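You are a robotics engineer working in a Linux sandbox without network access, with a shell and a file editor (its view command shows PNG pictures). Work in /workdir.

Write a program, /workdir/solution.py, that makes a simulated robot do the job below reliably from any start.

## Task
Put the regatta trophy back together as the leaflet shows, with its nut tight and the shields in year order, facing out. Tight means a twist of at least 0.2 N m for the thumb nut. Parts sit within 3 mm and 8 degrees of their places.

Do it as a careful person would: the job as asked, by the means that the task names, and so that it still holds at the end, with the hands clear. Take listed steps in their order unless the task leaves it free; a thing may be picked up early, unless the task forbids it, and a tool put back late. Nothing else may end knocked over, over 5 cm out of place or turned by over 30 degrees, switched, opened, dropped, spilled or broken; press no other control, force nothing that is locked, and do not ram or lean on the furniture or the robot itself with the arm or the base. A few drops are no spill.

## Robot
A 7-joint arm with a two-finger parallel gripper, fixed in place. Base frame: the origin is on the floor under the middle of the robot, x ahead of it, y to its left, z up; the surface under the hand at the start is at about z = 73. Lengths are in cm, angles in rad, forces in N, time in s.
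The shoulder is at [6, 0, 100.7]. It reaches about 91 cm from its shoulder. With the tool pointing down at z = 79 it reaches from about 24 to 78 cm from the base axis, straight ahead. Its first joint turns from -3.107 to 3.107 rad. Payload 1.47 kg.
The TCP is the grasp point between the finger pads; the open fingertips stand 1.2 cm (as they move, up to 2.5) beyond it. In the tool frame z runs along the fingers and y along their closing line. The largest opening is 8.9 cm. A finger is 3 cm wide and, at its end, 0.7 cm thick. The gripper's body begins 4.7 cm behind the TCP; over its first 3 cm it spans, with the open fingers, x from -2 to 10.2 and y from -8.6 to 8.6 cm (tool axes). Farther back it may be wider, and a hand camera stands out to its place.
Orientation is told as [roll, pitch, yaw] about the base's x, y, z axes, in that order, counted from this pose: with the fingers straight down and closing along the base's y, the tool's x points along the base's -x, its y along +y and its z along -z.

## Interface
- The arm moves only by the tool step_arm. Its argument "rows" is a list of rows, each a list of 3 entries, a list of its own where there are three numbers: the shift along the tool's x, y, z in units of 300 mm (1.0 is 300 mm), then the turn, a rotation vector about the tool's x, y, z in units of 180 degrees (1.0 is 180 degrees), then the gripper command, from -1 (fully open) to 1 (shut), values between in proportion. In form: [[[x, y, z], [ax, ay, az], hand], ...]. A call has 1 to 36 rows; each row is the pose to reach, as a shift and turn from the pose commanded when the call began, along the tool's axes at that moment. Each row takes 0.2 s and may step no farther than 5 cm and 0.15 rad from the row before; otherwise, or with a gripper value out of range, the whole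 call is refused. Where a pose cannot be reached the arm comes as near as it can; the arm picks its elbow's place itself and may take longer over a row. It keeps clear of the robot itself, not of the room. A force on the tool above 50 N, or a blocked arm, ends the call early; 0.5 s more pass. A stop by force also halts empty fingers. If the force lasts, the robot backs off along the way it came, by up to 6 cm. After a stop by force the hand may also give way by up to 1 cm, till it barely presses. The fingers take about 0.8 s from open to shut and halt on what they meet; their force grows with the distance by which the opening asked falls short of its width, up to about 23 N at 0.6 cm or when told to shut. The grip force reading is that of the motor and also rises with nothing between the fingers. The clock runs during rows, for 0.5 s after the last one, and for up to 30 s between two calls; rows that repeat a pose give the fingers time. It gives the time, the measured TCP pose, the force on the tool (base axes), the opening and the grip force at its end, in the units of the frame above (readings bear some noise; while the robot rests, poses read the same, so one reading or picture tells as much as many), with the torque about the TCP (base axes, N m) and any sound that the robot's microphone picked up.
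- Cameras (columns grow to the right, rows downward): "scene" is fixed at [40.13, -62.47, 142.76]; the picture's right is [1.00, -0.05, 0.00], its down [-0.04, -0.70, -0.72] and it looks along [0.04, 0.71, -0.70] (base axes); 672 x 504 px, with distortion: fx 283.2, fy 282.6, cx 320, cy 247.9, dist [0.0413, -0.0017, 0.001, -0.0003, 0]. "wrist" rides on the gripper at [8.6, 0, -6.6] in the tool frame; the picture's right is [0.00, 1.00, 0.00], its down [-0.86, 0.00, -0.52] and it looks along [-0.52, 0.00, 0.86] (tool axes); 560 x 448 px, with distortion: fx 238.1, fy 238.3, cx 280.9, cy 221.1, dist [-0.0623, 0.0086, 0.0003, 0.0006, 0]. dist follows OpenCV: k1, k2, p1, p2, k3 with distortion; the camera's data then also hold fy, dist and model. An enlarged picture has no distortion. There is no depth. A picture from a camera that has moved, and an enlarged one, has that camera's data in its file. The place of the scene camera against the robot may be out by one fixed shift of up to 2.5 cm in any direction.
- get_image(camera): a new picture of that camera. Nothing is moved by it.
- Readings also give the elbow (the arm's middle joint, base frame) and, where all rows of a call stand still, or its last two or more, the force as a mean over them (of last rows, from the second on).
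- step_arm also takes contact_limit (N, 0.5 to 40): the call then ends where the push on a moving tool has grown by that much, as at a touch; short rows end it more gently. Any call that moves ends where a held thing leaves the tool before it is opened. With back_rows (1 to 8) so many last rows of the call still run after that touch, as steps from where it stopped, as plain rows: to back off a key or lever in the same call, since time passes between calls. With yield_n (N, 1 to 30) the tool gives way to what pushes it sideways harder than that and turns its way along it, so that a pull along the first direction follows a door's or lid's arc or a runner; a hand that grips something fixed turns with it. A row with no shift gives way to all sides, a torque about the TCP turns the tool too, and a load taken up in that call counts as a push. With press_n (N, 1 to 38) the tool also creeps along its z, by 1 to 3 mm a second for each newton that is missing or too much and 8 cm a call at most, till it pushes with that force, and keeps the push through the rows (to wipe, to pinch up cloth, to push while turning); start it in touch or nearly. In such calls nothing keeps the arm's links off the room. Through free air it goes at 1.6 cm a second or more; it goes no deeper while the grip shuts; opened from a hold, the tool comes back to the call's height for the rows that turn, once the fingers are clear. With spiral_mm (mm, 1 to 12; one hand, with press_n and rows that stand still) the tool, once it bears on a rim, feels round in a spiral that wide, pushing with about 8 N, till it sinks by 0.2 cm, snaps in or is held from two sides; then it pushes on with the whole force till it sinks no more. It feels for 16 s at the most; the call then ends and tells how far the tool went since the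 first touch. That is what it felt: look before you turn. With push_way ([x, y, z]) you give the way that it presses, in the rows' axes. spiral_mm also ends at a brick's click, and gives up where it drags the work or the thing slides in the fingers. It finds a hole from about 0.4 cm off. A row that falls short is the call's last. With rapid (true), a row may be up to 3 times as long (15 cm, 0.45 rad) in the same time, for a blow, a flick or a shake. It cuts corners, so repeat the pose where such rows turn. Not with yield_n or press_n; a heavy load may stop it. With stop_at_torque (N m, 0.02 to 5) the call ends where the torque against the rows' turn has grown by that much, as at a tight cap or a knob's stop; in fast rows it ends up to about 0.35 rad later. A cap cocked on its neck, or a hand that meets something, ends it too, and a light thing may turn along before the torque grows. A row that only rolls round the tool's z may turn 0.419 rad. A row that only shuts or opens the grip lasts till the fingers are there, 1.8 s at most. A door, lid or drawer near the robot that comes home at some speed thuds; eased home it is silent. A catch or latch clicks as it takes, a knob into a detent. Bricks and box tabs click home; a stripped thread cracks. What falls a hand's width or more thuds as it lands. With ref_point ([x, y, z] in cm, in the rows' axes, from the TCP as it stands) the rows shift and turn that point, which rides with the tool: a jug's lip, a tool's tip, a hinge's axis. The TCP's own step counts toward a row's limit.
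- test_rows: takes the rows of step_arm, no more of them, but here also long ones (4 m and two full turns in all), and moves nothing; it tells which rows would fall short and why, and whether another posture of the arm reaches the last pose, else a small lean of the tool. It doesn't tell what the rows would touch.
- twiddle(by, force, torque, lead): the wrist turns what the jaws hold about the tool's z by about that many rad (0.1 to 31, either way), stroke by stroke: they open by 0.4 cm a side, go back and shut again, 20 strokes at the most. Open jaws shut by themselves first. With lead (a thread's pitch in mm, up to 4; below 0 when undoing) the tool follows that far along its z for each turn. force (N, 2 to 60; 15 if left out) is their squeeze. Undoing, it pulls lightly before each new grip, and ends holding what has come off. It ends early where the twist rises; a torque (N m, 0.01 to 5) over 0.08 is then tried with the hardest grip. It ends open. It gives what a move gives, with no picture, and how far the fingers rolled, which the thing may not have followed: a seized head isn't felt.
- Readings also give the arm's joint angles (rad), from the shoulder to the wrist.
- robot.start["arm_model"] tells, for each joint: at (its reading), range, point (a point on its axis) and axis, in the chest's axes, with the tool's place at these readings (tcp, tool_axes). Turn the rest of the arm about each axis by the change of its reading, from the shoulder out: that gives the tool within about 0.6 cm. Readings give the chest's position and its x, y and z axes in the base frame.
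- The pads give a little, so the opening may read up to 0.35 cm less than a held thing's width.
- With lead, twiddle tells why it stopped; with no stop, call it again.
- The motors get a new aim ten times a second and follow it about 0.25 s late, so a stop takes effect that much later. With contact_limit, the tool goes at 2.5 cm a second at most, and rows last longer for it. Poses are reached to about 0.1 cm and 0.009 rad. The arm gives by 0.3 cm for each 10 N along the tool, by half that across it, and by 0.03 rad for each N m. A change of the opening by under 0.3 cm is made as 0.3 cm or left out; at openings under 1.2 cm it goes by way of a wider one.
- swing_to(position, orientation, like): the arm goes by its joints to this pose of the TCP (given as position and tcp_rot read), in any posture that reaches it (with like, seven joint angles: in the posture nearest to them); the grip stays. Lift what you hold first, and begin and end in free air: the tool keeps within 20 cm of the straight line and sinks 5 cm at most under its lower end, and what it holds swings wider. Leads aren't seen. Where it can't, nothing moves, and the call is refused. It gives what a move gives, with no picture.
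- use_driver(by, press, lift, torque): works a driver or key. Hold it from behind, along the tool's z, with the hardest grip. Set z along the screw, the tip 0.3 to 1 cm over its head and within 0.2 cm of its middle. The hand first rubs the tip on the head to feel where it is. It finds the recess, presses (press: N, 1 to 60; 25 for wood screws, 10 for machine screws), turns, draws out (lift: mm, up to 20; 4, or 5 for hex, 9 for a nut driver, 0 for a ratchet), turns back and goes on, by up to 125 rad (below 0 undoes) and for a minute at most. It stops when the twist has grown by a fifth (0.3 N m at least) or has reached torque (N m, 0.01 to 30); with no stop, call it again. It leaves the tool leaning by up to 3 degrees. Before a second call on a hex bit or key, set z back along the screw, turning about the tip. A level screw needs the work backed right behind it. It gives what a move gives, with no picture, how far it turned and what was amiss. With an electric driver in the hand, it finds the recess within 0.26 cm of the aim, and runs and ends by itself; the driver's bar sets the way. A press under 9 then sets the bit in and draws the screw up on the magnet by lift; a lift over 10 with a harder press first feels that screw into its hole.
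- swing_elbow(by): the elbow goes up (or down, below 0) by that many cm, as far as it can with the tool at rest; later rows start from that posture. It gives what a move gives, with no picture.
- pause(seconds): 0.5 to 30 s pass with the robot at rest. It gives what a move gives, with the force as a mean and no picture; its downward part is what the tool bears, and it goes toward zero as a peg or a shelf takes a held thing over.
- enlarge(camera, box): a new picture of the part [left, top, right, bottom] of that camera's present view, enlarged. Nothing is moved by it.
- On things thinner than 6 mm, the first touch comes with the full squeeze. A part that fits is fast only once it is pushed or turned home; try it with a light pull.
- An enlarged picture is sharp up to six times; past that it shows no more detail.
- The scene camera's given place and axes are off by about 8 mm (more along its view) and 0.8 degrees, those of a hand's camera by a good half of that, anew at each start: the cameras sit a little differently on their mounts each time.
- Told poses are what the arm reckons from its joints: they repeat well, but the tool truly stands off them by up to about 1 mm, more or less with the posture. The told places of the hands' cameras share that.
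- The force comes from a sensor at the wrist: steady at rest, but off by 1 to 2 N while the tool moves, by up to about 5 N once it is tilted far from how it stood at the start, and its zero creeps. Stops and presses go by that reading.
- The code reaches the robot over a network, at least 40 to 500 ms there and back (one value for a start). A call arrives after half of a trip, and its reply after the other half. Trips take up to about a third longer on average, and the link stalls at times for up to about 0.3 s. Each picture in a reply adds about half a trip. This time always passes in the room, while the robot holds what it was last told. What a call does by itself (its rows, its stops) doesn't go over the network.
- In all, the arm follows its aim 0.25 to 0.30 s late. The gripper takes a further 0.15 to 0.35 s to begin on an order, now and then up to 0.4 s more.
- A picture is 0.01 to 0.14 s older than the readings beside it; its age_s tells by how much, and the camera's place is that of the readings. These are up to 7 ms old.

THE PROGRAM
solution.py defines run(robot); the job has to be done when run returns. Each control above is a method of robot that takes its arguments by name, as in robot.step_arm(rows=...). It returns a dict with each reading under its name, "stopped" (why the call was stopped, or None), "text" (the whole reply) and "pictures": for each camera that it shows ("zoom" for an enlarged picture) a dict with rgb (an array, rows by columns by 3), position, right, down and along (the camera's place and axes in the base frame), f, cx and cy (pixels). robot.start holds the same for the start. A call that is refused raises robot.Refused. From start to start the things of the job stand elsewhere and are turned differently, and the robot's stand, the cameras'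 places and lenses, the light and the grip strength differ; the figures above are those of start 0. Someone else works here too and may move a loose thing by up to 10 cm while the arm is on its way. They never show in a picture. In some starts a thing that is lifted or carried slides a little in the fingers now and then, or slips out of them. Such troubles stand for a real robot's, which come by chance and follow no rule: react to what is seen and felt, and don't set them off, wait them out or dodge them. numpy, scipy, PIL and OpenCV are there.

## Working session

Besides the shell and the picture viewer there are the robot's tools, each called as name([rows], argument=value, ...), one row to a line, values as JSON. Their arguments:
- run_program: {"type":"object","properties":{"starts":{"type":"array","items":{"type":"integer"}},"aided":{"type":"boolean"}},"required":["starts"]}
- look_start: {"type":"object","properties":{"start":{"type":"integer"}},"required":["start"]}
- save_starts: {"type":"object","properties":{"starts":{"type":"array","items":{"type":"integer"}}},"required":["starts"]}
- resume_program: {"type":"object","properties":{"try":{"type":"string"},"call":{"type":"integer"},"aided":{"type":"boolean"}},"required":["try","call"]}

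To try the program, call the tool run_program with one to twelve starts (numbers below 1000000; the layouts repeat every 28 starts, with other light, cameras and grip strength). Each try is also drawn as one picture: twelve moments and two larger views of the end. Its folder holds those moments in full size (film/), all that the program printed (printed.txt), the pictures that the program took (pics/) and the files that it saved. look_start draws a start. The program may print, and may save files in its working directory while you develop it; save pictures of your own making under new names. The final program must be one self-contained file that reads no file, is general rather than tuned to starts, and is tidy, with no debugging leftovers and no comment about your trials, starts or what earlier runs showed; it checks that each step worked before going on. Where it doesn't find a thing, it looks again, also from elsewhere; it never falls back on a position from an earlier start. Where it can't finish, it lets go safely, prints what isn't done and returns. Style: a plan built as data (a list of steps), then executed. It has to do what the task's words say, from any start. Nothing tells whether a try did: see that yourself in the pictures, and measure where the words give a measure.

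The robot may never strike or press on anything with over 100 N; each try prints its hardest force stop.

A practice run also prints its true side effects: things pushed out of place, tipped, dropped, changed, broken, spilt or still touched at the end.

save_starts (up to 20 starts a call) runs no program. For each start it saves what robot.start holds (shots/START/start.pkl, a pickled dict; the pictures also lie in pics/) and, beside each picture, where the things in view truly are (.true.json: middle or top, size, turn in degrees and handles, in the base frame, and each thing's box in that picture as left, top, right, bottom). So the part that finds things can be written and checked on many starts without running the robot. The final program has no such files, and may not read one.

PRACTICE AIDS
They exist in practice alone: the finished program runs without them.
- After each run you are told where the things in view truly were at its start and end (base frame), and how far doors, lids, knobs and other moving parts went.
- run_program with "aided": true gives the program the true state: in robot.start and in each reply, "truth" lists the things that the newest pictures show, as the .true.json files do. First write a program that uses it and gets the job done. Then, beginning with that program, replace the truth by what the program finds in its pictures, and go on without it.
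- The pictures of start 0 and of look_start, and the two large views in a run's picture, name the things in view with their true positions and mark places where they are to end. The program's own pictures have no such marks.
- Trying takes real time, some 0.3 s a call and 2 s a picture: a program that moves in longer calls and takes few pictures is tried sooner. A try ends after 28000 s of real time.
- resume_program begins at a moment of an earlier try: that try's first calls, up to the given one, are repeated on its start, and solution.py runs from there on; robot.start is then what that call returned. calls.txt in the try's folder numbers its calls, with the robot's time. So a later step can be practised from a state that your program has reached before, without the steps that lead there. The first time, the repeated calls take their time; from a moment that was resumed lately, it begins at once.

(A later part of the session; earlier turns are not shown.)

```bash
cd /workdir && cat src/d_parts.py src/e_view.py
```

```text
# ---------------------------------------------------------------- the hand

def fingertips(width):
    """How far the fingertips stand beyond the TCP at this opening."""
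    return float(np.sqrt(5.5 ** 2 - (width / 2 - 0.9) ** 2) - 3.0)


@lru_cache(maxsize=None)
def fingers(width):
    inner, tip = width / 2, fingertips(width)
    pad = plate([(-1.3, tip), (1.3, tip), (1.6, tip - 0.3), (1.6, tip - 3.9), (-1.6, tip - 3.9),
                 (-1.6, tip - 0.3)], 0.35) + (0, inner + 0.35, 0)
    back = box(0.85, (inner + 0.7, inner + 1.25), (tip - 4.0, tip - 0.8))
    link = np.vstack([box(1.3, (inner + 0.4, inner + 1.6), (tip - 4.9, tip - 3.9)),
                      box(1.3, (1.4, 2.8), (-6.5, -6.0))])
    knuckle = np.vstack([box(0.7, (inner + 0.9, inner + 1.6), (tip - 4.9, tip - 3.9)),
                         box(0.7, (inner + 1.6, min(inner + 5.2, 8.6)), (tip - 8.2, tip - 5.7))])
    return Shape([solid * (1, side, 1) for solid in (pad, back, link, knuckle) for side in (1, -1)],
                 spacing=0.4)


GRIPPER = Shape([np.vstack([oblong(0, 0, 2.1, 4.8, -4.7), oblong(0, 0, 2.5, 5.1, -7.0),
                            oblong(0, 0, 3.7, 4.3, -15.5)]),
                 turned((4.0, -15.5), (4.8, -26.0), count=12),
                 box((-5.5, -3.2), 1.7, (-12.4, -8.1)),
                 box(1.0, 5.5, (-17.5, -15.5)),
                 plate([(7.2, -7.5), (9.6, -6.1), (11.3, -8.9), (8.9, -10.3)], 1.4),
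                 plate([(3.3, -12.0), (3.9, -12.9), (8.6, -9.4), (8.0, -8.5)], 0.6)], spacing=0.6)

Grip = namedtuple("Grip", "tool width cost")  # the tool's pose in a thing's frame, and the width there
LEANS = np.radians((0, 15, 25, 35, 45, -15, -33))
OVER = np.radians((-35, 45, 55))  # leans of the grips that turn a thing over by a right angle


def pinch(x, y, low, width, yaw, lean, setback=0.0):
    """The tool's pose with the pads' middle over x, y and their lowest point at `low`.

    The setback moves the pads toward the side that the hand leans to.
    """
    height = low + 1.6 * np.cos(lean) + 1.6 * abs(np.sin(lean)) - 0.12 * abs(np.sin(2 * lean))
    pads = tool_pose((np.sign(lean) * setback, 0, height), 0, lean)
    return upright(x, y, 0, yaw) @ pads @ pose((0, 0, 1.6 - fingertips(width)))


def pinches(x, low, width, yaws=(0, np.pi), cost=0.0):
    return [Grip(pinch(x, 0, low, width, yaw, lean), width, cost) for yaw in yaws for lean in LEANS]


# ---------------------------------------------------------------- the things

# A sort of thing.  Its origin is where it bears on what carries it, and its rests are the poses in
# which it can lie on level ground.  A ring is the same however it is turned about its z; its hue
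# is the log of red and of blue over green.
Kind = namedtuple("Kind", "shape rests grips round hue", defaults=((np.eye(4),), (), False, None))


def ring(profile, hole, low, hue):
    top, radius = profile[-1][1], max(radius for radius, _ in profile)
    shape = Shape([turned(*profile)], [(circle(hole, top, 24), UP), (circle(hole, 0, 24), -UP)], spacing=0.15)
    rests = [np.eye(4), pose((-top / 2, 0, radius), (0, np.pi / 2, 0))]
    if len(profile) > 2:
        rests.append(pose((0, 0, top), (np.pi, 0, 0)))
    over = [Grip(inverse(rest) @ pinch(0, 0, 0.15, 2 * radius, 0, lean, max(2.4 - radius, 0)), 2 * radius, 0.8)
            for rest in rests[::2] for lean in OVER]
    return Kind(shape, rests, pinches(0, low, 2 * radius, [0]) + over, True, hue)


def flat(shape, grips, left, right, height):
    """A part that stands in a slot.  Lying on its side, it is taken from left to right at that height."""
    hull = ConvexHull(shape.vertices)
    sides = np.diff(shape.vertices[hull.simplices], axis=1)
    areas = np.linalg.norm(np.cross(sides[:, 0], sides[:, 1]), axis=1)
    rests, width = [], right - left
    for side in (1, -1):
        *normal, offset = hull.equations[np.argmax(areas * (side * hull.equations[:, 1] > 0.9))]
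        up = -np.array(normal)
        ahead = unit(UP - up[2] * up)
        rest = pose((0, 0, -offset))
        rest[:3, :3] = ahead, np.cross(up, ahead), up
        x, y, _ = apply(rest, ((left + right) / 2, 0, height))
        rests.append(rest)
        for yaw, lean in [(np.pi * (lean < 0), lean) for lean in OVER] + [(0, 0), (np.pi, 0)]:
            tool = pinch(x, y, 0.06, width, yaw, lean, 1.45 * (abs(np.sin(lean)) - np.cos(lean)))
            grips = grips + [Grip(inverse(rest) @ tool, width, 1.0)]
    return Kind(shape, rests, grips)


def rod(start, end, radius):
    """A round bar between two points of the x-z plane."""
    (x, z), (far_x, far_z) = start, end
    lie = pose((x, 0, z), (0, np.arctan2(far_x - x, far_z - z), 0))
    return apply(lie, turned((radius, 0), (radius, np.hypot(far_x - x, far_z - z)), count=20))


def tab(half_width, depth):
    return np.vstack([box(half_width, 0.2, (0.15 - depth, 0)), oblong(0, 0, half_width, 0.1, -depth)])


DECK = np.array([(x, side * y, 2.6) for side in (1, -1) for x, y in
                 ((-10.9, 0), (-8.8, 1.23), (-6.05, 2.12), (-2.5, 2.63), (1.55, 2.79), (5.5, 2.59), (9.25, 2.07))])
KEEL = DECK * (0.84, 0.675, 0) + (0.43, 0, 0)
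SHEET = pose((0, -9.6, 0), (np.arctan2(26.5, 15.1), 0, 0))  # the leaflet's printed face

PLINTH = Kind(Shape([np.vstack([oblong(0, 0, 11.8, 6.3, 0), oblong(0, 0, 11.2, 5.7, 3.4)]),
                     np.vstack([box(0.39, 0.39, (3.4, 13.0)), oblong(0, 0, 0.29, 0.29, 13.25)]) + (0, 0.7, 0),
                     turned((0.3, 13.25), (0.3, 14.35), (0.2, 14.5), count=20) + (0, 0.7, 0)],
                    [(oblong(4.2 * i, -4.5, 1.24, 0.36, 3.4), UP) for i in range(-2, 3)], spacing=0.2))
STRIP = Kind(Shape([box(14.0, 2.5, (0, 2.0))]))
BLOCK = Kind(Shape([box(10.5, 4.5, (0, 4.4))]))
LEAFLET = Kind(Shape([apply(SHEET, box(21.0, (0, 30.5), (-0.1, 0)))],
                     [(apply(SHEET, oblong(12.6, 4.75, 6.5, 3.4, 0)), SHEET[:3, 2])], spacing=0.5))
FURNITURE = Kind(Shape([box((-70, 130), (4.0, 30), (18.0, 23.5)),  # in the leaflet's frame: window sill,
                        box((12, 42), (5.5, 24), (23, 64)),  # the cup on it,
                        box((-130, 130), (21, 30), (0, 64)),  # wall,
                        box((-130, -44), (-18.5, 21), (0, 7.5)),  # till boxes,
                        box((-130, -54), (-11, 21), (0, 15)),  # their aerials,
                        box((-130, -58), (0, 21), (0, 45)),  # their notice,
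                        box((56, 130), (-45, 21), (0, 17))], spacing=2.0))  # bottles
TIER = ring([(2.9, 0), (2.9, 1.2), (2.6, 1.8)], 0.62, 0.25, (0.1, -0.1))
BELL = ring([(2.3, 0), (2.3, 0.9), (1.4, 1.6)], 0.62, 0.22, (0.1, -0.15))
COLUMN = ring([(1.3, 0), (1.3, 2.6)], 0.62, 1.1, (-0.15, 0.55))
DISC = ring([(1.7, 0), (2.5, 0.4), (2.5, 1.2)], 0.62, 0.3, (-1.1, -0.1))
NUT = ring([(0.8, 0), (1.35, 0.4), (1.35, 1.4)], 0.33, 0.35, (0.33, -0.95))
HULL = Kind(Shape([np.vstack([DECK, KEEL])],
                  [(oblong(x, 0, half_x, half_y, 2.6), UP) for x, half_x, half_y in
                   ((-6.0, 0.85, 0.26), (-2.9, 0.76, 0.26), (0, 0.48, 0.48), (7.6, 0.85, 0.26))], spacing=0.15),
            grips=pinches(0.6, 0.8, 5.5))
SHIELD = flat(Shape([plate([(-1.1, 0), (1.1, 0), (1.7, 1.0), (1.7, 3.2), (-1.7, 3.2), (-1.7, 1.0)], 0.19),
                     tab(1.1, 1.2)], spacing=0.12),
              pinches(0, 1.0, 0.4), -1.7, 1.7, 2.3)
RUDDER = flat(Shape([box(1.05, 0.48, (0, 1.57)), rod((-1.05, 0.92), (-3.6, 1.19), 0.18), tab(0.8, 4.0)],
                    spacing=0.12),
              pinches(0, 0.3, 1.0), -3.6, 1.05, 1.19)
MAINSAIL = flat(Shape([box(0.89, 0.38, (0, 0.38)), rod((0, 0.38), (0, 13.6), 0.29),
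                       rod((0.29, 2.2), (8.15, 2.2), 0.17), tab(0.7, 2.2),
                       plate([(0.29, 2.36), (7.86, 2.36), (5.05, 8.02), (0.84, 13.03), (0.29, 13.03)], 0.145)],
                      spacing=0.15),
                pinches(2.2, 7.3, 0.3), -0.29, 8.15, 2.3)
JIB = flat(Shape([box(0.97, 0.38, (0, 0.38)), tab(0.8, 2.2),
                  plate([(-0.85, 0.38), (0.85, 0.38), (1.9, 1.3), (1.9, 10.05), (-4.0, 1.3)], 0.15)], spacing=0.15),
           pinches(0.4, 7.3, 0.3) + pinches(0, 5.0, 0.3, cost=0.05), -4.0, 1.9, 1.45)
PILLAR = Kind(Shape([turned((8.0, -30.0), (8.0, 10.0), count=12)], spacing=3.0))  # the arm's own, up to its shoulder

ENAMELS = {"red": (1.15, -0.45), "white": (0.18, -0.18), "blue": (0.0, 0.45), "yellow": (0.38, -1.9),
           "green": (-0.3, -0.85)}
STRIP_SLOTS = [upright(5.6 * i, 0, 2.0) for i in range(-2, 3)]
RIG = {"rudder": (RUDDER, upright(1.42, -3.05, 4.4)),  # what stands in the block, and in which slot
       "mainsail": (MAINSAIL, upright(-8.15, 2.9, 4.4)), "jib": (JIB, upright(7.95, 2.95, 4.4))}
LOOSE = {"plinth": PLINTH, "leaflet": LEAFLET, "block": BLOCK, "strip": STRIP, "hull": HULL, "sea disc": DISC,
         "round tier": TIER, "bell foot": BELL, "column": COLUMN, "thumb nut": NUT}
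HALF_TURN = upright(yaw=np.pi)


class Thing(Frame):
    """One thing in the room, where it is believed to be."""

    def __init__(self, name, kind, local=np.eye(4), parent=None):
        super().__init__(local, parent)
        self.name, self.kind, self.shape = name, kind, kind.shape

    @property
    def corners(self):
        return apply(self.pose, self.shape.vertices)

    @property
    def middle(self):
        return apply(self.pose, self.shape.middle)

    @property
    def standing(self):
        return self.pose[2, 2] > 0.9

    @property
    def held(self):
        return not isinstance(self.chain[-1], Thing)


# ---------------------------------------------------------------- pictures

EDGE = 0.03  # the slope of log brightness, per pixel, that half counts as an edge


class View(Frame):
    """A picture and its camera.  `mount` is how the camera truly sits against its told pose."""

    def __init__(self, picture, mount, hand=(), things=()):
        told = np.eye(4)
        axes = np.array([picture["right"], picture["down"], picture["along"]]).T
        told[:3, :3], told[:3, 3] = Rotation.from_matrix(axes).as_matrix(), picture["position"]
        super().__init__(told)
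        self.mount, self.hand, self.things = mount, hand, things
        self.rgb = np.ascontiguousarray(picture["rgb"])
        self.tone = cv2.GaussianBlur(np.log(self.rgb.astype(np.float32) + 25), (0, 0), 0.8)
        self.size = np.array(self.rgb.shape[1::-1])
        self.focal = np.array([picture["f"], picture.get("fy", picture["f"])])
        self.centre = np.array([picture["cx"], picture["cy"]])
        self.dist = picture.get("dist")

    @property
    def camera(self):
        return self.local @ self.mount.local

    @property
    def eye(self):
        return self.camera[:3, 3]

    def project(self, points, camera=None):
        q = apply(inverse(self.camera if camera is None else camera), points)
        flat = q[..., :2] / np.maximum(q[..., 2:], 0.3 * np.abs(q[..., :2]).max(-1, keepdims=True) + 1e-6)
        if self.dist is not None:
            r2 = (flat ** 2).sum(-1, keepdims=True)
            flat = flat * (1 + self.dist[0] * r2 + self.dist[1] * r2 ** 2)
        return flat * self.focal + self.centre

    def shows(self, points, own=None):
        """Which of these points are in the picture with nothing known before them."""
        pixels = self.project(points)
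        free = ((pixels >= 3) & (pixels <= self.size - 4)).all(1)
        screens = [(shape, T, -0.05 if own and own.held else 0.12) for shape, T in self.hand]
        screens += [(thing.shape, thing.pose, -0.02) for thing in self.things if thing is not own]
        for shape, T, margin in screens:
            back = inverse(T)
            free[free] = ~shape.hides(apply(back, points[free]), apply(back, self.eye), margin)
        return free

    def open_part(self, skipped):
        """A mask of the picture without the hand and the known things, but for those skipped."""
        mask = np.ones(self.rgb.shape[:2], np.float32)
        screens = list(self.hand) + [(thing.shape, thing.pose) for thing in self.things if thing not in skipped]
        for shape, T in screens:
            for corners in shape.corners:
                rim = cv2.convexHull(self.project(apply(T, corners)).round().astype(np.int32))
                cv2.fillConvexPoly(mask, rim, 0.0)
        return cv2.erode(mask, np.ones((5, 5)), borderValue=0)

    def pixel_size(self, point):
        return float(np.linalg.norm(point - self.eye) / self.focal[0])

    @staticmethod
    def read(image, pixels):
        pixels = pixels.astype(np.float32)
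        return cv2.remap(image, pixels[..., 0], pixels[..., 1], cv2.INTER_LINEAR,
                         borderMode=cv2.BORDER_REPLICATE)

    def tones(self, thing, points):
        """The log colours at those of a thing's points that show."""
        points = apply(thing.pose, points)
        points = points[self.shows(points)]
        if not len(points):
            return np.zeros((0, 3))
        return np.log(self.read(self.rgb, self.project(points)[None])[0] + 5.0)

    def hue(self, thing, points):
        """The log of red and of blue over green at a thing's points; None if too few show."""
        tones = self.tones(thing, points)
        return np.median(tones[:, ::2] - tones[:, 1:2], axis=0) if len(tones) > len(points) / 3 else None

    def face(self, shield):
        """The hue of a shield, and how clearly its year is on its -y side (below 0: on the other); or None."""
        sight = unit(apply(inverse(shield.pose), self.eye) - shield.shape.middle)
        side = np.sign(sight[1])
        year, plain = [np.array([(x, 0.23 * side, z) for x in np.linspace(-1, 1, 31) for z in heights])
                       for heights in ((1.95, 2.15, 2.35), (1.1, 1.25, 1.4))]
        bands = [self.tones(shield, points)[:, :2].mean(1) for points in (year, plain)]
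        if abs(sight[1]) < 0.25 or min(map(len, bands)) < 60:
            return None
        return self.hue(shield, plain), side * (0.06 + bands[1].std() - bands[0].std())

    def outline(self, thing):
        """The thing's edge points that show, their weights, pixels and normals in the picture."""
        shape, T = thing.shape, thing.pose
        index = shape.seen_from(apply(inverse(T), self.eye))
        index = index[self.shows(apply(T, shape.points[index]), thing)]
        points = apply(T, shape.points[index])
        pixels = self.project(points)
        along = self.project(points + 0.01 * shape.along[index] @ T[:3, :3].T) - pixels
        length = np.minimum(np.linalg.norm(along, axis=1) * shape.lengths[index] / 0.01, 8.0)
        return points, length / 4, pixels, unit(along)[:, ::-1] * (1, -1)

    def edges_near(self, pixels, normals, reach):
        """For each pixel, how far along its normal the likeliest edge lies, and how clear it is."""
        offsets = np.arange(-int(2 * reach) - 2, int(2 * reach) + 2.1, 0.5)
        sideways = normals[:, ::-1] * (1, -1)
        line = pixels[:, None] + offsets[None, :, None] * normals[:, None]
        profile = sum(self.read(self.tone, line + s * sideways[:, None]) for s in (-2, 0, 2)) / 3
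        slope = np.linalg.norm(profile[:, 4:] - profile[:, :-4], axis=2) / 2
        offsets = offsets[3:-3]
        before, here, after = slope[:, :-2], slope[:, 1:-1], slope[:, 2:]
        strength = here ** 2 / (here ** 2 + EDGE ** 2)
        merit = ((here >= before) & (here > after)) * strength * here ** 0.25 \
            * np.exp(-0.5 * (offsets / reach) ** 2)
        rows, best = np.arange(len(pixels)), merit.argmax(1)
        a, b, c = before[rows, best], here[rows, best], after[rows, best]
        fine = 0.25 * (a - c) / np.minimum(a - 2 * b + c, -1e-9)
        return offsets[best] + np.clip(fine, -0.25, 0.25), strength[rows, best] * (merit[rows, best] > 0)

    def support(self, thing):
        """The share of the thing's visible edges that the picture bears out."""
        points, weight, pixels, normals = self.outline(thing)
        if len(points) < 6:
            return 0.0
        reach = max(1.2, 0.05 / self.pixel_size(points.mean(0)))
        offset, clear = self.edges_near(pixels, normals, reach)
        return float((weight * clear * np.exp(-0.5 * (offset / reach) ** 2)).sum() / weight.sum())


def support(views, things):
    """The mean support for these things, by how much of them each view shows."""
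    pairs = [(view.support(thing), view.outline(thing)[1].sum() ** 0.5) for view in views for thing in things]
    shares, weights = np.array(pairs).reshape(-1, 2).T
    return float(shares @ weights / (weights.sum() + 0.3))


def fit(sights, slack, reaches=(0.4, 0.25, 0.15, 0.08, 0.05, 0.05)):
    """Moves frames so that the things' edges fall on the edges in the pictures.

    sights lists (view, thing) pairs.  slack gives, for each frame that may move, how far it is
    likely to be from its home along and about its three axes.
    """
    frames = list(slack)
    stiffness = np.concatenate([1 / np.square(slack[frame]) for frame in frames])
    for distance in reaches:
        strays = [inverse(frame.home) @ frame.local for frame in frames]
        normal = np.diag(stiffness)
        pull = -stiffness * np.concatenate([np.r_[D[:3, 3], turn_of(D)] for D in strays])
        for view, thing in sights:
            points, weight, pixels, normals = view.outline(thing)
            if len(points) < 4:
                continue
            reach = max(1.5, distance / view.pixel_size(points.mean(0)))
            offset, clear = view.edges_near(pixels, normals, reach)
            weight = weight * clear / (1 + (offset / reach) ** 2) ** 2 / (4 + reach ** 2 / 4)
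            slope = np.stack([((view.project(points + nudge) - pixels) * normals).sum(1)
                              for nudge in 1e-3 * np.eye(3)], axis=1) / 1e-3
            movers = [(frame, frame.pose, 1) for frame in thing.chain]
            movers += [(view, view.local, -1), (view.mount, view.camera, -1)]
            J = np.zeros((len(points), len(stiffness)))
            for frame, T, sign in movers:
                if frame in slack:
                    axes, k = T[:3, :3] @ strays[frames.index(frame)][:3, :3].T, 6 * frames.index(frame)
                    J[:, k:k + 6] = sign * np.c_[slope @ axes, np.cross(points - T[:3, 3], slope) @ axes]
            normal += J.T @ (J * weight[:, None])
            pull += J.T @ (weight * offset)
        for frame, D, step in zip(frames, strays, np.linalg.solve(normal, pull).reshape(-1, 6)):
            frame.local = frame.home @ pose(D[:3, 3] + step[:3], step[3:]) @ pose(turn=turn_of(D))


def scan(views, group, ground, span, spins, count, floor=None):
    """The likeliest places on level ground for a group of things, by their edges as seen from above.

    The things have to be put as if they stood on the origin.  `ground` is the pose of the middle
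    of the area to search, `span` its half length and half width, and `floor` the thing whose top it
    is, if any.  Gives ground poses.
    """
    above, rows = 1000.0 * UP, []
    for thing in group:
        shape, T = thing.shape, thing.pose
        index = shape.seen_from(apply(inverse(T), above))
        rows.append(np.c_[apply(T, shape.points[index]), shape.along[index] @ T[:2, :3].T, shape.lengths[index]])
    rows = np.vstack(rows)
    rows = rows[rows[:, 2] > -0.1]
    length = np.cumsum(rows[:, 5] * np.hypot(rows[:, 3], rows[:, 4]))
    rows = rows[np.searchsorted(length, (np.arange(100) + 0.5) * length[-1] / 100)]
    spots, ways = rows[:, 0] + 1j * rows[:, 1], np.angle(rows[:, 3] + 1j * rows[:, 4])
    radius = np.abs(spots).max()
    cell = float(np.clip(radius / 30, 0.2, 0.6))
    levels = np.round(rows[:, 2] / cell / 2) * cell * 2
    border = int(radius / cell) + 2
    across, down = (np.array(span) / cell).astype(int)
    x, y = np.meshgrid(np.arange(-across - border, across + border + 1), np.arange(-down - border, down + border + 1))
    plane = apply(ground, cell * np.stack([x, y, 0 * x], axis=-1))

    sums = {level: np.zeros(x.shape, np.complex64) for level in set(levels)}
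    counts = {level: np.full(x.shape, 0.3, np.float32) for level in set(levels)}
    for view in views:
        blur = 0.4 * cell / view.pixel_size(np.r_[view.eye[:2], TABLE])
        picture = np.dstack([cv2.GaussianBlur(view.tone, (0, 0), blur), view.open_part(group + [floor])])
        for level in sums:
            flat_view = view.read(picture, view.project(plane + level * UP))
            slopes = [cv2.Sobel(flat_view[..., :3], -1, i, 1 - i, scale=0.125) for i in (1, 0)]
            doubled = ((slopes[0] + 1j * slopes[1]) ** 2).sum(2)
            sums[level] += flat_view[..., 3] * doubled / (np.abs(doubled) + (2 * EDGE) ** 2)
            counts[level] += flat_view[..., 3]
    fields = {level: sums[level] / counts[level] for level in sums}

    peaks = []
    for yaw in np.linspace(0, 2 * np.pi, int(4 * radius / cell) if spins else 1, endpoint=False):
        score = np.zeros((2 * down + 1, 2 * across + 1), np.float32)
        for spot, way, level in zip(spots * np.exp(1j * yaw) / cell, ways + yaw, levels):
            i, j = border + round(spot.imag), border + round(spot.real)
            score -= (fields[level][i:i + 2 * down + 1, j:j + 2 * across + 1] * complex(np.exp(-2j * way))).real
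        i, j = np.nonzero(score == cv2.dilate(score, np.ones((7, 7))))
        peaks += [(score[i[k], j[k]], upright(cell * (j[k] - across), cell * (i[k] - down), 0, yaw))
                  for k in np.argsort(-score[i, j])[:count]]
    places = []
    for _, T in sorted(peaks, key=lambda peak: -peak[0]):
        if all(shift > 6 * cell or turn > 0.4 for shift, turn in (gap_between(T, other) for other in places)):
            places.append(T)
        if len(places) == count:
            break
    return [ground @ T for T in places]
```

```bash
cd /workdir && cat src/f_motion.py src/g_sight.py
```

```text
# ---------------------------------------------------------------- moving

Stance = namedtuple("Stance", "tool rise angles cost")  # the angles are those with the tool raised by `rise`


def opening(width):
    """How wide the jaws open for a part of this width."""
    return min(width + 1.4, 8.9)


def awkwardness(T):
    """How far a tool pose is from pointing straight down, in the ways that matter."""
    if T[2, 2] > -0.45 or abs(T[2, 1]) > 0.37:
        return np.inf
    return float(np.arccos(min(-T[2, 2], 1.0)) + 0.1 * (T[2, 0] < -0.1))


class Arm:
    """Moves the hand among the things whose places are known."""

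    def __init__(self, robot):
        self.robot, self.linkage = robot, Linkage(robot.start)
        self.hand, self.jaws = Frame(), -1.0
        self.things = []
        self.bounds = [Thing("pillar", PILLAR, pose(self.linkage.shoulder))]
        self.refused = []
        self.load, self.load_width = None, 0.0
        self.note(robot.start)

    def note(self, reading):
        T = pose(reading["position"])
        T[:3, :3] = Rotation.from_euler("xyz", reading["tcp_rot"]).as_matrix()
        self.hand.put(T @ DOWNWARD)
        self.reading, self.angles = reading, np.array(reading["joint angles"])
        self.width = round(max(reading["width"], 0.0), 1)

    def call(self, control, **arguments):
        """Works one of the robot's controls.  Gives the reason if it was stopped."""
        try:
            self.note(getattr(self.robot, control)(**arguments))
        except self.robot.Refused as refusal:
            raise Trouble(f"refused: {refusal}") from None
        stopped = self.reading["stopped"]
        if self.load and ("left the tool" in (stopped or "") or self.reading["width"] < self.load_width / 2):
            part, self.load = self.load, None
            part.put(part.pose)
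            raise Missing(part, "has slipped out of the fingers")
        return stopped

    def move(self, T, step=3.0, **options):
        """Goes straight to a pose.  Gives the reason if it is stopped on the way."""
        while True:
            D = inverse(self.hand.pose) @ T
            shift, turn = D[:3, 3], turn_of(D)
            count = int(max(np.linalg.norm(shift) / step, np.linalg.norm(turn) / 0.1)) + 1
            parts = [min(k / count, 1.0) for k in range(1, count + 2)][:36]
            rows = [[list(part * shift / 30), list(part * turn / np.pi), self.jaws] for part in parts]
            stopped = self.call("step_arm", rows=rows, **options)
            if stopped or parts[-1] == 1.0 or gap_between(self.hand.pose, T)[0] > np.linalg.norm(shift) - 0.5:
                return stopped

    def reach(self, T, step=3.0, **options):
        """Goes straight to a pose, through what should be free air."""
        stopped = self.move(T, step, **options)
        if stopped or gap_between(self.hand.pose, T)[0] > 0.6:
            raise Trouble(f"the hand did not get there: {stopped}")

    def rise(self, height, step=3.0):
        self.move(raised(self.hand.pose, height), step)

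    def set_jaws(self, width):
        self.jaws = float(np.clip(1 - (width - 0.07) / 4.44, -1, 1))
        self.call("step_arm", rows=[[[0, 0, 0], [0, 0, 0], self.jaws]] * 3)

    def cargo(self):
        """The held thing and its pose in the tool's frame; or None."""
        return self.load and (self.load, inverse(self.hand.pose) @ self.load.pose)

    def clearance(self, T, width, cargo=None, angles=None, skip=None, most=3.0):
        """The least gap between the room's things and the arm with its tool at T."""
        bodies = [(GRIPPER, T, 0.5), (fingers(round(width, 1)), T, 0.0)]
        if cargo:
            skip = cargo[0]
            bodies.append((skip.shape, T @ cargo[1], 0.0))
        standing = [(thing.shape, thing.pose) for thing in self.bounds + self.things
                    if thing is not skip and thing is not self.load]
        for shape, A, spare in bodies:
            most = min(most, apply(A, shape.vertices)[:, 2].min() - TABLE - spare + 0.3)
            for other, B in standing:
                most = distance_between(shape, A, other, B, most + spare) - spare
        if angles is not None:
            elbow, wrist = self.linkage.forward(angles)[1][[3, 5]]
            links = np.vstack([np.linspace(elbow, wrist, 10), np.linspace(wrist, apply(T, -24.7 * UP), 3)])
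            most = min(most, links[:, 2].min() - TABLE - 7.0)
            for other, B in standing[1:]:
                most = other.distance(apply(inverse(B), links), most + 7.0) - 7.0
        return most

    def posture(self, T, rise, width, skip=None):
        """The best stance in which the arm gets to T and to `rise` above it; or None."""
        options = []
        for swivel in (0.0, 0.4, -0.4, 0.8, -0.8, 1.15, -1.15):
            low = self.linkage.solve(T, swivel)
            high = None if low is None else self.linkage.solve(raised(T, rise), swivel, low)
            ease = min(self.linkage.ease(low), self.linkage.ease(high))
            if ease > 0.1 and abs(high[6] - low[6]) < 1 \
                    and all(np.abs(high - other).max() > 0.15 for other in self.refused) \
                    and self.clearance(T, width, None, low, skip, 1.0) > 0.1:
                cost = 3 * max(0.3 - ease, 0) + 0.5 * abs(swivel) + 0.02 * abs(high[6])
                options.append(Stance(T, rise, high, cost))
            if options and ease > 0.3:
                break
        return min(options, key=lambda option: option.cost, default=None)

    def stance(self, T, width, cargo, least=0.2):
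        """How the hand can come straight down on T, and go up again, with and without a part; or None."""
        part, hold = cargo
        if awkwardness(T) == np.inf:
            return None
        gap = self.clearance(T, width, skip=part, most=1.0)
        if gap < least or all(self.linkage.solve(T, swivel) is None for swivel in (0.0, 0.8)):
            return None
        over = apply(T @ hold, part.shape.vertices)[:, 2].max() \
            - apply(T, fingers(round(width, 1)).vertices)[:, 2].min()
        hovers = []
        for rise in np.arange(1.5, 25, 1.5):
            gap = min(gap, self.clearance(raised(T, rise), width, skip=part, most=1.0))
            if gap < least:
                break
            room = self.clearance(raised(T, rise), width, cargo, most=2.0) if rise > max(over + 1.5, 4.0) else 0
            if room > 0.6:
                hovers.append((rise, awkwardness(T) + 2 * max(0.45 - gap, 0) + 0.5 * (room < 1.3)))
            if room > 1.3:
                break
        for rise, cost in reversed(hovers):
            found = self.posture(T, rise, width, part)
            if found:
                return found._replace(cost=found.cost + cost)
        return None

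    def cheapest(self, options, width, cargo, least):
        """Of options (cost, tool pose, label), the cheapest with a stance: its cost, stance and label."""
        best = np.inf, None, None
        for cost, T, label in sorted(options, key=lambda option: option[0] + awkwardness(option[1])):
            if cost + awkwardness(T) >= best[0] - 0.03:
                break
            stance = self.stance(T, width, cargo, least)
            if stance and cost + stance.cost < best[0]:
                best = cost + stance.cost, stance, label
        return best

    def retreat(self):
        """Goes straight up till the hand and its load are clear of all that is known."""
        if self.jaws == 1 and not self.load:
            self.set_jaws(opening(self.load_width))
        for height in np.arange(0, 22, 2.0):
            if self.clearance(raised(self.hand.pose, height), self.width, self.cargo()) > 1.5:
                break
        self.rise(height + 1.0, 1.0)

    def aloft(self, angles, height):
        """A posture over the given one with hand and load that high above the table; or None."""
        T = self.linkage.forward(angles)[0]
        bodies = [(GRIPPER, T), (fingers(self.width), T)]
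        if self.load:
            bodies.append((self.load.shape, T @ self.cargo()[1]))
        lowest = min(apply(A, shape.vertices)[:, 2].min() for shape, A in bodies)
        if lowest >= TABLE + height:
            return angles
        inward = np.r_[unit(self.linkage.shoulder[:2] - T[:2, 3]), 0]
        for pull in (0, 4, -4, 8, -8, 12, 18):
            above = pose(pull * inward) @ raised(T, TABLE + height - lowest)
            found = self.linkage.solve(above, angles[2], angles)
            if found is not None:
                found[6] = np.clip(angles[6] + wrap(found[6] - angles[6]), -2.9, 2.9)
            if self.linkage.ease(found) > 0.1:
                return found
        return None

    def route(self, goal):
        """Postures that lead to the goal with room to spare on the way; a load is kept low."""
        def room(angles):
            return self.clearance(self.linkage.forward(angles)[0], self.width, self.cargo(), angles)

        def legs(postures, length):
            for a, b in zip(postures, postures[1:]):
                count = int(np.ceil((np.abs(b - a) * (1, 1, 1, 1, 0.5, 0.5, 0.25)).max() / length))
                yield from np.linspace(a, b, count + 1)[1:]

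        needed = 0.8 * min(room(self.angles), room(goal)) - 0.1
        nearby = gap_between(self.hand.pose, self.linkage.forward(goal)[0])[0] < 8
        for height in (0,) * nearby + (7, 11) * bool(self.load) + (17, 22, 27, 32, 37):
            postures = [self.angles, self.aloft(self.angles, height), self.aloft(goal, height), goal]
            if all(angles is not None for angles in postures) \
                    and all(room(angles) >= needed for angles in legs(postures, 0.03)):
                return list(legs(postures, 0.7))
        raise Trouble("no free way for the arm")

    def travel(self, stance):
        """Swings through free air to the raised pose of a stance."""
        goal = raised(stance.tool, stance.rise)
        try:
            postures = self.route(stance.angles)
            for posture, T in zip(postures, [self.linkage.forward(p)[0] for p in postures[:-1]] + [goal]):
                turn = Rotation.from_matrix((T @ DOWNWARD)[:3, :3]).as_euler("xyz")
                stopped = self.call("swing_to", position=list(T[:3, 3]), orientation=list(turn), like=list(posture))
                if stopped:
                    raise Trouble(stopped)
        except Missing:
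            raise
        except Trouble:
            self.refused.append(stance.angles)
            raise
        self.reach(goal)


# ---------------------------------------------------------------- seeing

# Slacks: how far a pose is likely to be off, along and about its three axes.
STANDING = (0.6, 0.6, 0.04, 0.002, 0.002, 0.06)  # a thing on the table
FALLEN = (0.6, 0.6, 0.2, 0.06, 0.06, 0.1)  # a part that has come down by itself
SEATED = (0.06, 0.06, 0.03, 0.04, 0.03, 0.03)  # a part in its seat
LET_GO = (0.1, 0.1, 0.3, 0.06, 0.05, 0.04)  # a part that has just been let go in its seat
WOBBLE = (0.04, 0.04, 0.04, 0.001, 0.001, 0.001)  # a told camera pose
MOUNTING = (0.8, 0.8, 0.8, 0.01, 0.01, 0.01)  # the camera on its bracket
ROUGH = (1.2, 0.9, 0.6, 0.4, 0.3, 0.2)  # how far edges are sought, round by round
COARSE = (0.6, 0.4, 0.25, 0.15, 0.08, 0.05, 0.05)
FINE = (0.15, 0.08, 0.05, 0.05)
SEEN, SURE = 0.52, 0.65  # the least support for a thing that is expected, and for one that is not
SWEEPS = (55, 1), (42, -1), (62, -1), (48, 1)  # the radius of a sweep, and the side that the camera is on
ALL_ROUND = upright(30, 10, TABLE), (65, 90)  # the middle and the span of all that the arm reaches
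WORKTOP = upright(-5, -15), (60, 36)  # the same for the table, in the leaflet's frame


def about(slack, T):
    """A slack that is given along the room's axes, along those of a pose."""
    return np.sqrt(np.square(np.reshape(slack, (2, 3))) @ np.square(T[:3, :3])).ravel()


class Eye:
    """The camera on the hand."""

    def __init__(self, arm):
        self.arm, self.mount = arm, Frame()
        self.lens = View(arm.robot.start["pictures"]["wrist"], self.mount)
        self.on_tool = inverse(arm.hand.pose) @ self.lens.local

    def look(self, points=None, margin=0.0):
        """A new picture; enlarged to these points and a margin round them, if they are given."""
        arm = self.arm
        if points is None:
            picture = arm.robot.get_image(camera="wrist")["pictures"]["wrist"]
        else:
            around = (points[:, None] + margin * np.vstack([np.eye(3), -np.eye(3)])).reshape(-1, 3)
            pixels = self.lens.project(around, arm.hand.pose @ self.on_tool @ self.mount.local)
            low, high = np.clip([pixels.min(0), pixels.max(0)], 0, self.lens.size)
            half = self.lens.size * max(((high - low) / self.lens.size).max(), 0.2) / 2
            middle = np.clip((low + high) / 2, half, self.lens.size - half)
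            corners = [int(value) for value in np.r_[middle - half, middle + half]]
            picture = arm.robot.enlarge(camera="wrist", box=corners)["pictures"]["zoom"]
        return View(picture, self.mount, [(fingers(arm.width), arm.hand.pose)], arm.things)

    def go(self, T):
        """Takes the hand to a pose in free air, if the arm can get there."""
        arm = self.arm
        stance = arm.posture(T, 0.0, arm.width)
        if not stance or arm.clearance(T, arm.width, arm.cargo(), stance.angles) < 2.5:
            return False
        try:
            arm.travel(stance)
        except Missing:
            raise
        except Trouble:
            return False
        return True

    def visit(self, point, distance, yaw, leans):
        """Takes the camera to where it sees the point from this distance, clear of the fingers."""
        for lean in leans:
            T = tool_pose((0, 0, 0), yaw, lean)
            T[:3, 3] = point - apply(T @ self.on_tool, distance * unit(np.array([0.0, -0.25, 1.0])))
            if self.go(T):
                return True
        return False

    def look_round(self, point, distance, points, margin, count=2):
        """Pictures of these points from above, with the camera on different sides."""
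        views, heading = [], self.arm.linkage.bearing(point)
        for turn, lean in ((1.57, 0.1), (-1.57, 0.1), (0.6, 0.3), (-0.6, 0.3), (2.6, -0.2), (-2.6, -0.2)):
            if len(views) < count and any(self.visit(point, distance + extra, heading + turn, (lean, 0.45, -0.35))
                                          for extra in (0, 8)):
                views.append(self.look(points, margin))
        return views

    def sweep(self, radius, side):
        """Pictures of all that lies before the robot, from high up."""
        arm, views = self.arm, []
        arm.rise(max(TABLE + 37 - arm.hand.pose[2, 3], 0))
        bearings = np.radians(np.arange(-50, 101, 25))
        if arm.linkage.bearing(arm.hand.pose[:3, 3]) > bearings.mean():
            bearings = bearings[::-1]
        for bearing in bearings:
            x, y = arm.linkage.shoulder[:2] + radius * np.array([np.cos(bearing), np.sin(bearing)])
            if self.go(tool_pose((x, y, TABLE + 40), bearing + side * 1.57, 0.3)):
                views.append(self.look())
        return views


class Scout:
    """Finds the things and keeps track of them."""

    def __init__(self, arm):
        self.arm, self.eye = arm, Eye(arm)
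        self.things = {name: Thing(name, kind) for name, kind in LOOSE.items()}
        self.shields = [Thing(f"{colour} shield", SHIELD, slot, self.things["strip"])
                        for colour, slot in zip(ENAMELS, STRIP_SLOTS)]
        rig = [Thing(name, kind, slot, self.things["block"]) for name, (kind, slot) in RIG.items()]
        self.things.update({thing.name: thing for thing in self.shields + rig})
        self.furniture = Thing("furniture", FURNITURE)
        self.calibrated = False

    def group(self, thing):
        """This thing and what stands on it."""
        return [other for other in self.things.values() if thing in other.chain]

    def enter(self, thing, known=True):
        """Enters a thing, with what stands on it, among those that the arm minds; or strikes it out."""
        group = self.group(thing)
        self.arm.things[:] = [other for other in self.arm.things if other not in group] + (group if known else [])

    def refit(self, views, thing, reaches=COARSE, slack=None):
        """Fits a thing, and all that stands together with it, to the pictures."""
        root = thing.chain[-1]
        slacks = dict.fromkeys(self.group(root), SEATED)
        sights = [(view, other) for view in views for other in slacks]
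        slacks[root] = about(STANDING if root.standing and root.home[2, 3] < TABLE + 0.1 else FALLEN, root.home)
        fit(sights, slacks | (slack or {}), reaches)
        root.home = slid(root.home, root.local)

    def confirm(self, views, thing, reaches=COARSE, slack=None):
        """Refits a thing that has to be where it is believed to be, as has all that carries it."""
        root = thing.chain[-1]
        before = {other: (other.home, other.local) for other in self.group(root)}
        self.refit(views, thing, reaches, slack)
        for other in dict.fromkeys([root, thing]):
            if support(views, self.group(other)) < SEEN:
                for member, (home, local) in before.items():
                    member.home, member.local = home, local
                raise Missing(other)

    def merit(self, views, thing):
        """How well the pictures bear a thing out, by its edges and, if it is a ring, by its colour."""
        merit = support(views, self.group(thing))
        if thing.kind.hue and thing.standing:
            top = circle(0.95, thing.shape.vertices[:, 2].max() + 0.03, 16)
            hues = [hue for hue in (view.hue(thing, top) for view in views) if hue is not None]
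            stray = min((np.linalg.norm(hue - thing.kind.hue) for hue in hues), default=0.0)
            merit -= 0.5 * np.clip(stray - 0.35, 0, 0.6)
        if thing.parent:
            return merit + 0.05
        gap = min((distance_between(other.shape, other.pose, thing.shape, thing.pose, 1.0)
                   for other in self.arm.things if thing not in other.chain), default=1.0)
        return merit - 0.3 * (gap < -0.45)

    def places(self, views, thing, ground, span, rests, floor=None):
        """Where a thing may be lying within a level area, by a quick look."""
        found = []
        for rest in rests:
            thing.put(rest)
            spins = not (thing.kind.round and abs(rest[2, 2]) > 0.9)
            found += [(T @ rest, None) for T in scan(views, self.group(thing), ground, span, spins,
                                                     3 if floor else 8, floor)]
        return found

    def rank(self, views, thing, places):
        """Fits a thing at each of these places.  Gives the merits and the fitted places, the best first."""
        mount, group, ranking = self.eye.mount, self.group(thing), []
        mounting = mount.local
        self.enter(thing)
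        for local, parent in places:
            thing.put(local, parent)
            near = [view for view in views if view.shows(thing.corners, thing).mean() > 0.1]
            slack = {thing: LET_GO if parent else about((1.0, 1.0, 0.04, 0.002, 0.002, 0.1), local)}
            if not self.calibrated:
                mount.local, slack[mount] = mounting, MOUNTING
            fit([(view, other) for view in near for other in group], slack, ROUGH[2 * self.calibrated:])
            fitted = thing.local if parent else slid(local, thing.local)
            ranking.append((self.merit(near, thing), fitted, parent, mount.local))
        ranking.sort(key=lambda entry: -entry[0])
        mount.local = ranking[0][3]
        return [entry[:3] for entry in ranking]

    def single_out(self, thing, ranking, least=SURE):
        """Looks closely at the likeliest places for a thing.  Tells whether it is at one of them."""
        for merit, *place in ranking[:3]:
            if merit < least - 0.2:
                break
            thing.put(*place)
            views = self.eye.look_round(thing.middle, 23 + thing.shape.radius, thing.corners, 4.0)
            rivals = [other for _, *other in ranking
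                      if gap_between(Frame(*other).pose, thing.pose)[0] < thing.shape.radius + 2]
            thing.put(*self.rank(views, thing, rivals)[0][1:])
            self.refit(views, thing, slack={thing: LET_GO} if thing.parent else None)
            if self.merit(views, thing) > least:
                if thing.kind is SHIELD and not thing.standing:
                    self.read_shields(views, [thing])
                return True
        return False

    def find(self, views, thing, ground, span):
        """Puts a thing at its likeliest place on the table.  Tells whether it is there."""
        ranking = self.rank(views, thing, self.places(views, thing, ground, span, [np.eye(4)]))
        best, T, _ = ranking[0]
        rival = max((merit for merit, other, _ in ranking if max(gap_between(T, other)) > 1), default=0.0)
        thing.put(T)
        if self.calibrated:
            found = best > max(0.7, rival + 0.2) or self.single_out(thing, ranking, SURE - 0.05)
        else:
            found = best > SEEN
        self.enter(thing, found)
        return found

    def searches(self, point):
        """Sets of pictures with the ground that they cover: round a point first, then of everything."""
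        area = upright(*point[:2], TABLE)
        yield self.eye.look_round(area[:3, 3], 40, apply(area, circle(19, 0)), 1.0), area, (22, 22)
        for radius, side in SWEEPS[:3]:
            yield self.eye.sweep(radius, side), self.things["leaflet"].pose @ WORKTOP[0], WORKTOP[1]

    def seek(self, thing, hints=()):
        """Looks for a thing that is not where it was; hints are seats that it may have dropped into."""
        was, point = (thing.local, thing.parent), thing.middle
        tall = not thing.kind.grips
        self.enter(thing, tall)
        for count, (views, ground, span) in enumerate(self.searches(point)):
            places = self.places(views, thing, ground, span, thing.kind.rests)
            for floor in () if tall else map(self.things.get, ("plinth", "strip", "block")):
                *half, top = floor.shape.corners[0].max(0)
                places += self.places(views, thing, raised(floor.pose, top), half, thing.kind.rests, floor)
            if self.single_out(thing, self.rank(views, thing, places + list(hints)), SURE - 0.03 * count):
                return
            thing.put(*was)
            self.enter(thing, tall)
        raise Defeat(f"the {thing.name} is nowhere to be seen")

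    def calibrate(self):
        """Finds how the camera sits on its bracket, from pictures of the plinth from all sides."""
        plinth, mount, views = self.things["plinth"], self.eye.mount, []
        heading = self.arm.linkage.bearing(plinth.middle)
        for turn, lean in ((0.9, 0), (1.6, 0.5), (2.4, -0.1), (3.14, 0.6), (3.9, -0.1), (4.7, 0.5), (5.4, 0)):
            if self.eye.visit(apply(plinth.pose, (0, 0, 4)), 27, heading + turn, (lean, 0.2)):
                view, tries = self.eye.look(plinth.corners, 1.5), []
                for x, y, _ in [(0, 0, 0), *circle(1.3, 0, 8)]:
                    view.local = pose((x, y, 0)) @ view.home
                    fit([(view, plinth)], {view: (1, 1, 1, 0.02, 0.02, 0.02)}, ROUGH + (0.1,))
                    tries.append((view.support(plinth), view.local))
                best, view.local = max(tries, key=lambda attempt: attempt[0])
                if best > SEEN:
                    views.append(view)
                slack = {mount: MOUNTING, plinth: (3, 3, 0.03, 0.001, 0.001, 0.1)} | dict.fromkeys(views, WOBBLE)
                fit([(view, plinth) for view in views], slack, (0.1, 0.1, 0.05))
        if len(views) < 4 or max(gap_between(view.home, view.local)[0] for view in views) > 0.25:
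            raise Trouble("the pictures of the plinth do not agree")
        plinth.put(slid(plinth.home, plinth.local))
        self.calibrated = True

    def read_shields(self, views, shields):
        """Tells these shields apart by their enamels, and turns each so that its year is on its -y side."""
        faces = [[face for face in (view.face(shield) for view in views) if face] for shield in shields]
        if not all(faces):
            raise Trouble("a shield's face does not show")
        hues = np.array([np.mean([hue for hue, _ in seen], axis=0) for seen in faces])
        enamels = np.array([ENAMELS[shield.name.split()[0]] for shield in shields])
        places = [(shield.home @ (np.eye(4) if sum(front for _, front in seen) > 0 else HALF_TURN), shield.parent)
                  for shield, seen in zip(shields, faces)]
        for i, j in zip(*linear_sum_assignment(np.square(hues[:, None] - enamels).sum(2))):
            shields[j].put(*places[i])

    def read_strip(self):
        """Reads the shields on their strip from both sides."""
        strip, views = self.things["strip"], []
        for side in (1, -1):
            if any(self.eye.visit(apply(strip.pose, (0, 0, 3.5)), distance, yaw_of(strip.pose) + side * 1.57,
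                                  (-0.2, 0, 0.2)) for distance in (26, 33)):
                views.append(self.eye.look(strip.corners, 1.0))
                self.confirm(views[-1:], strip)
        self.read_shields(views, self.shields)
        return True

    def survey(self, radius, side):
        """Looks for the things that are not yet known, in one sweep.  Tells whether all are known now."""
        arm, things = self.arm, self.things
        views = self.eye.sweep(radius, side)
        if not self.calibrated:
            arm.things.clear()
            for name in ("plinth", "leaflet", "block"):
                if not self.find(views, things[name], *ALL_ROUND):
                    raise Trouble(f"the {name} is not in sight")
            self.furniture.put(np.eye(4), things["leaflet"])
            arm.bounds[1:] = [self.furniture]
            self.calibrate()
            for name in ("leaflet", "block"):
                self.refit(views, things[name], ROUGH)
        ground, span = things["leaflet"].pose @ WORKTOP[0], WORKTOP[1]
        return all([things[name] in arm.things or self.find(views, things[name], ground, span) for name in LOOSE])
```

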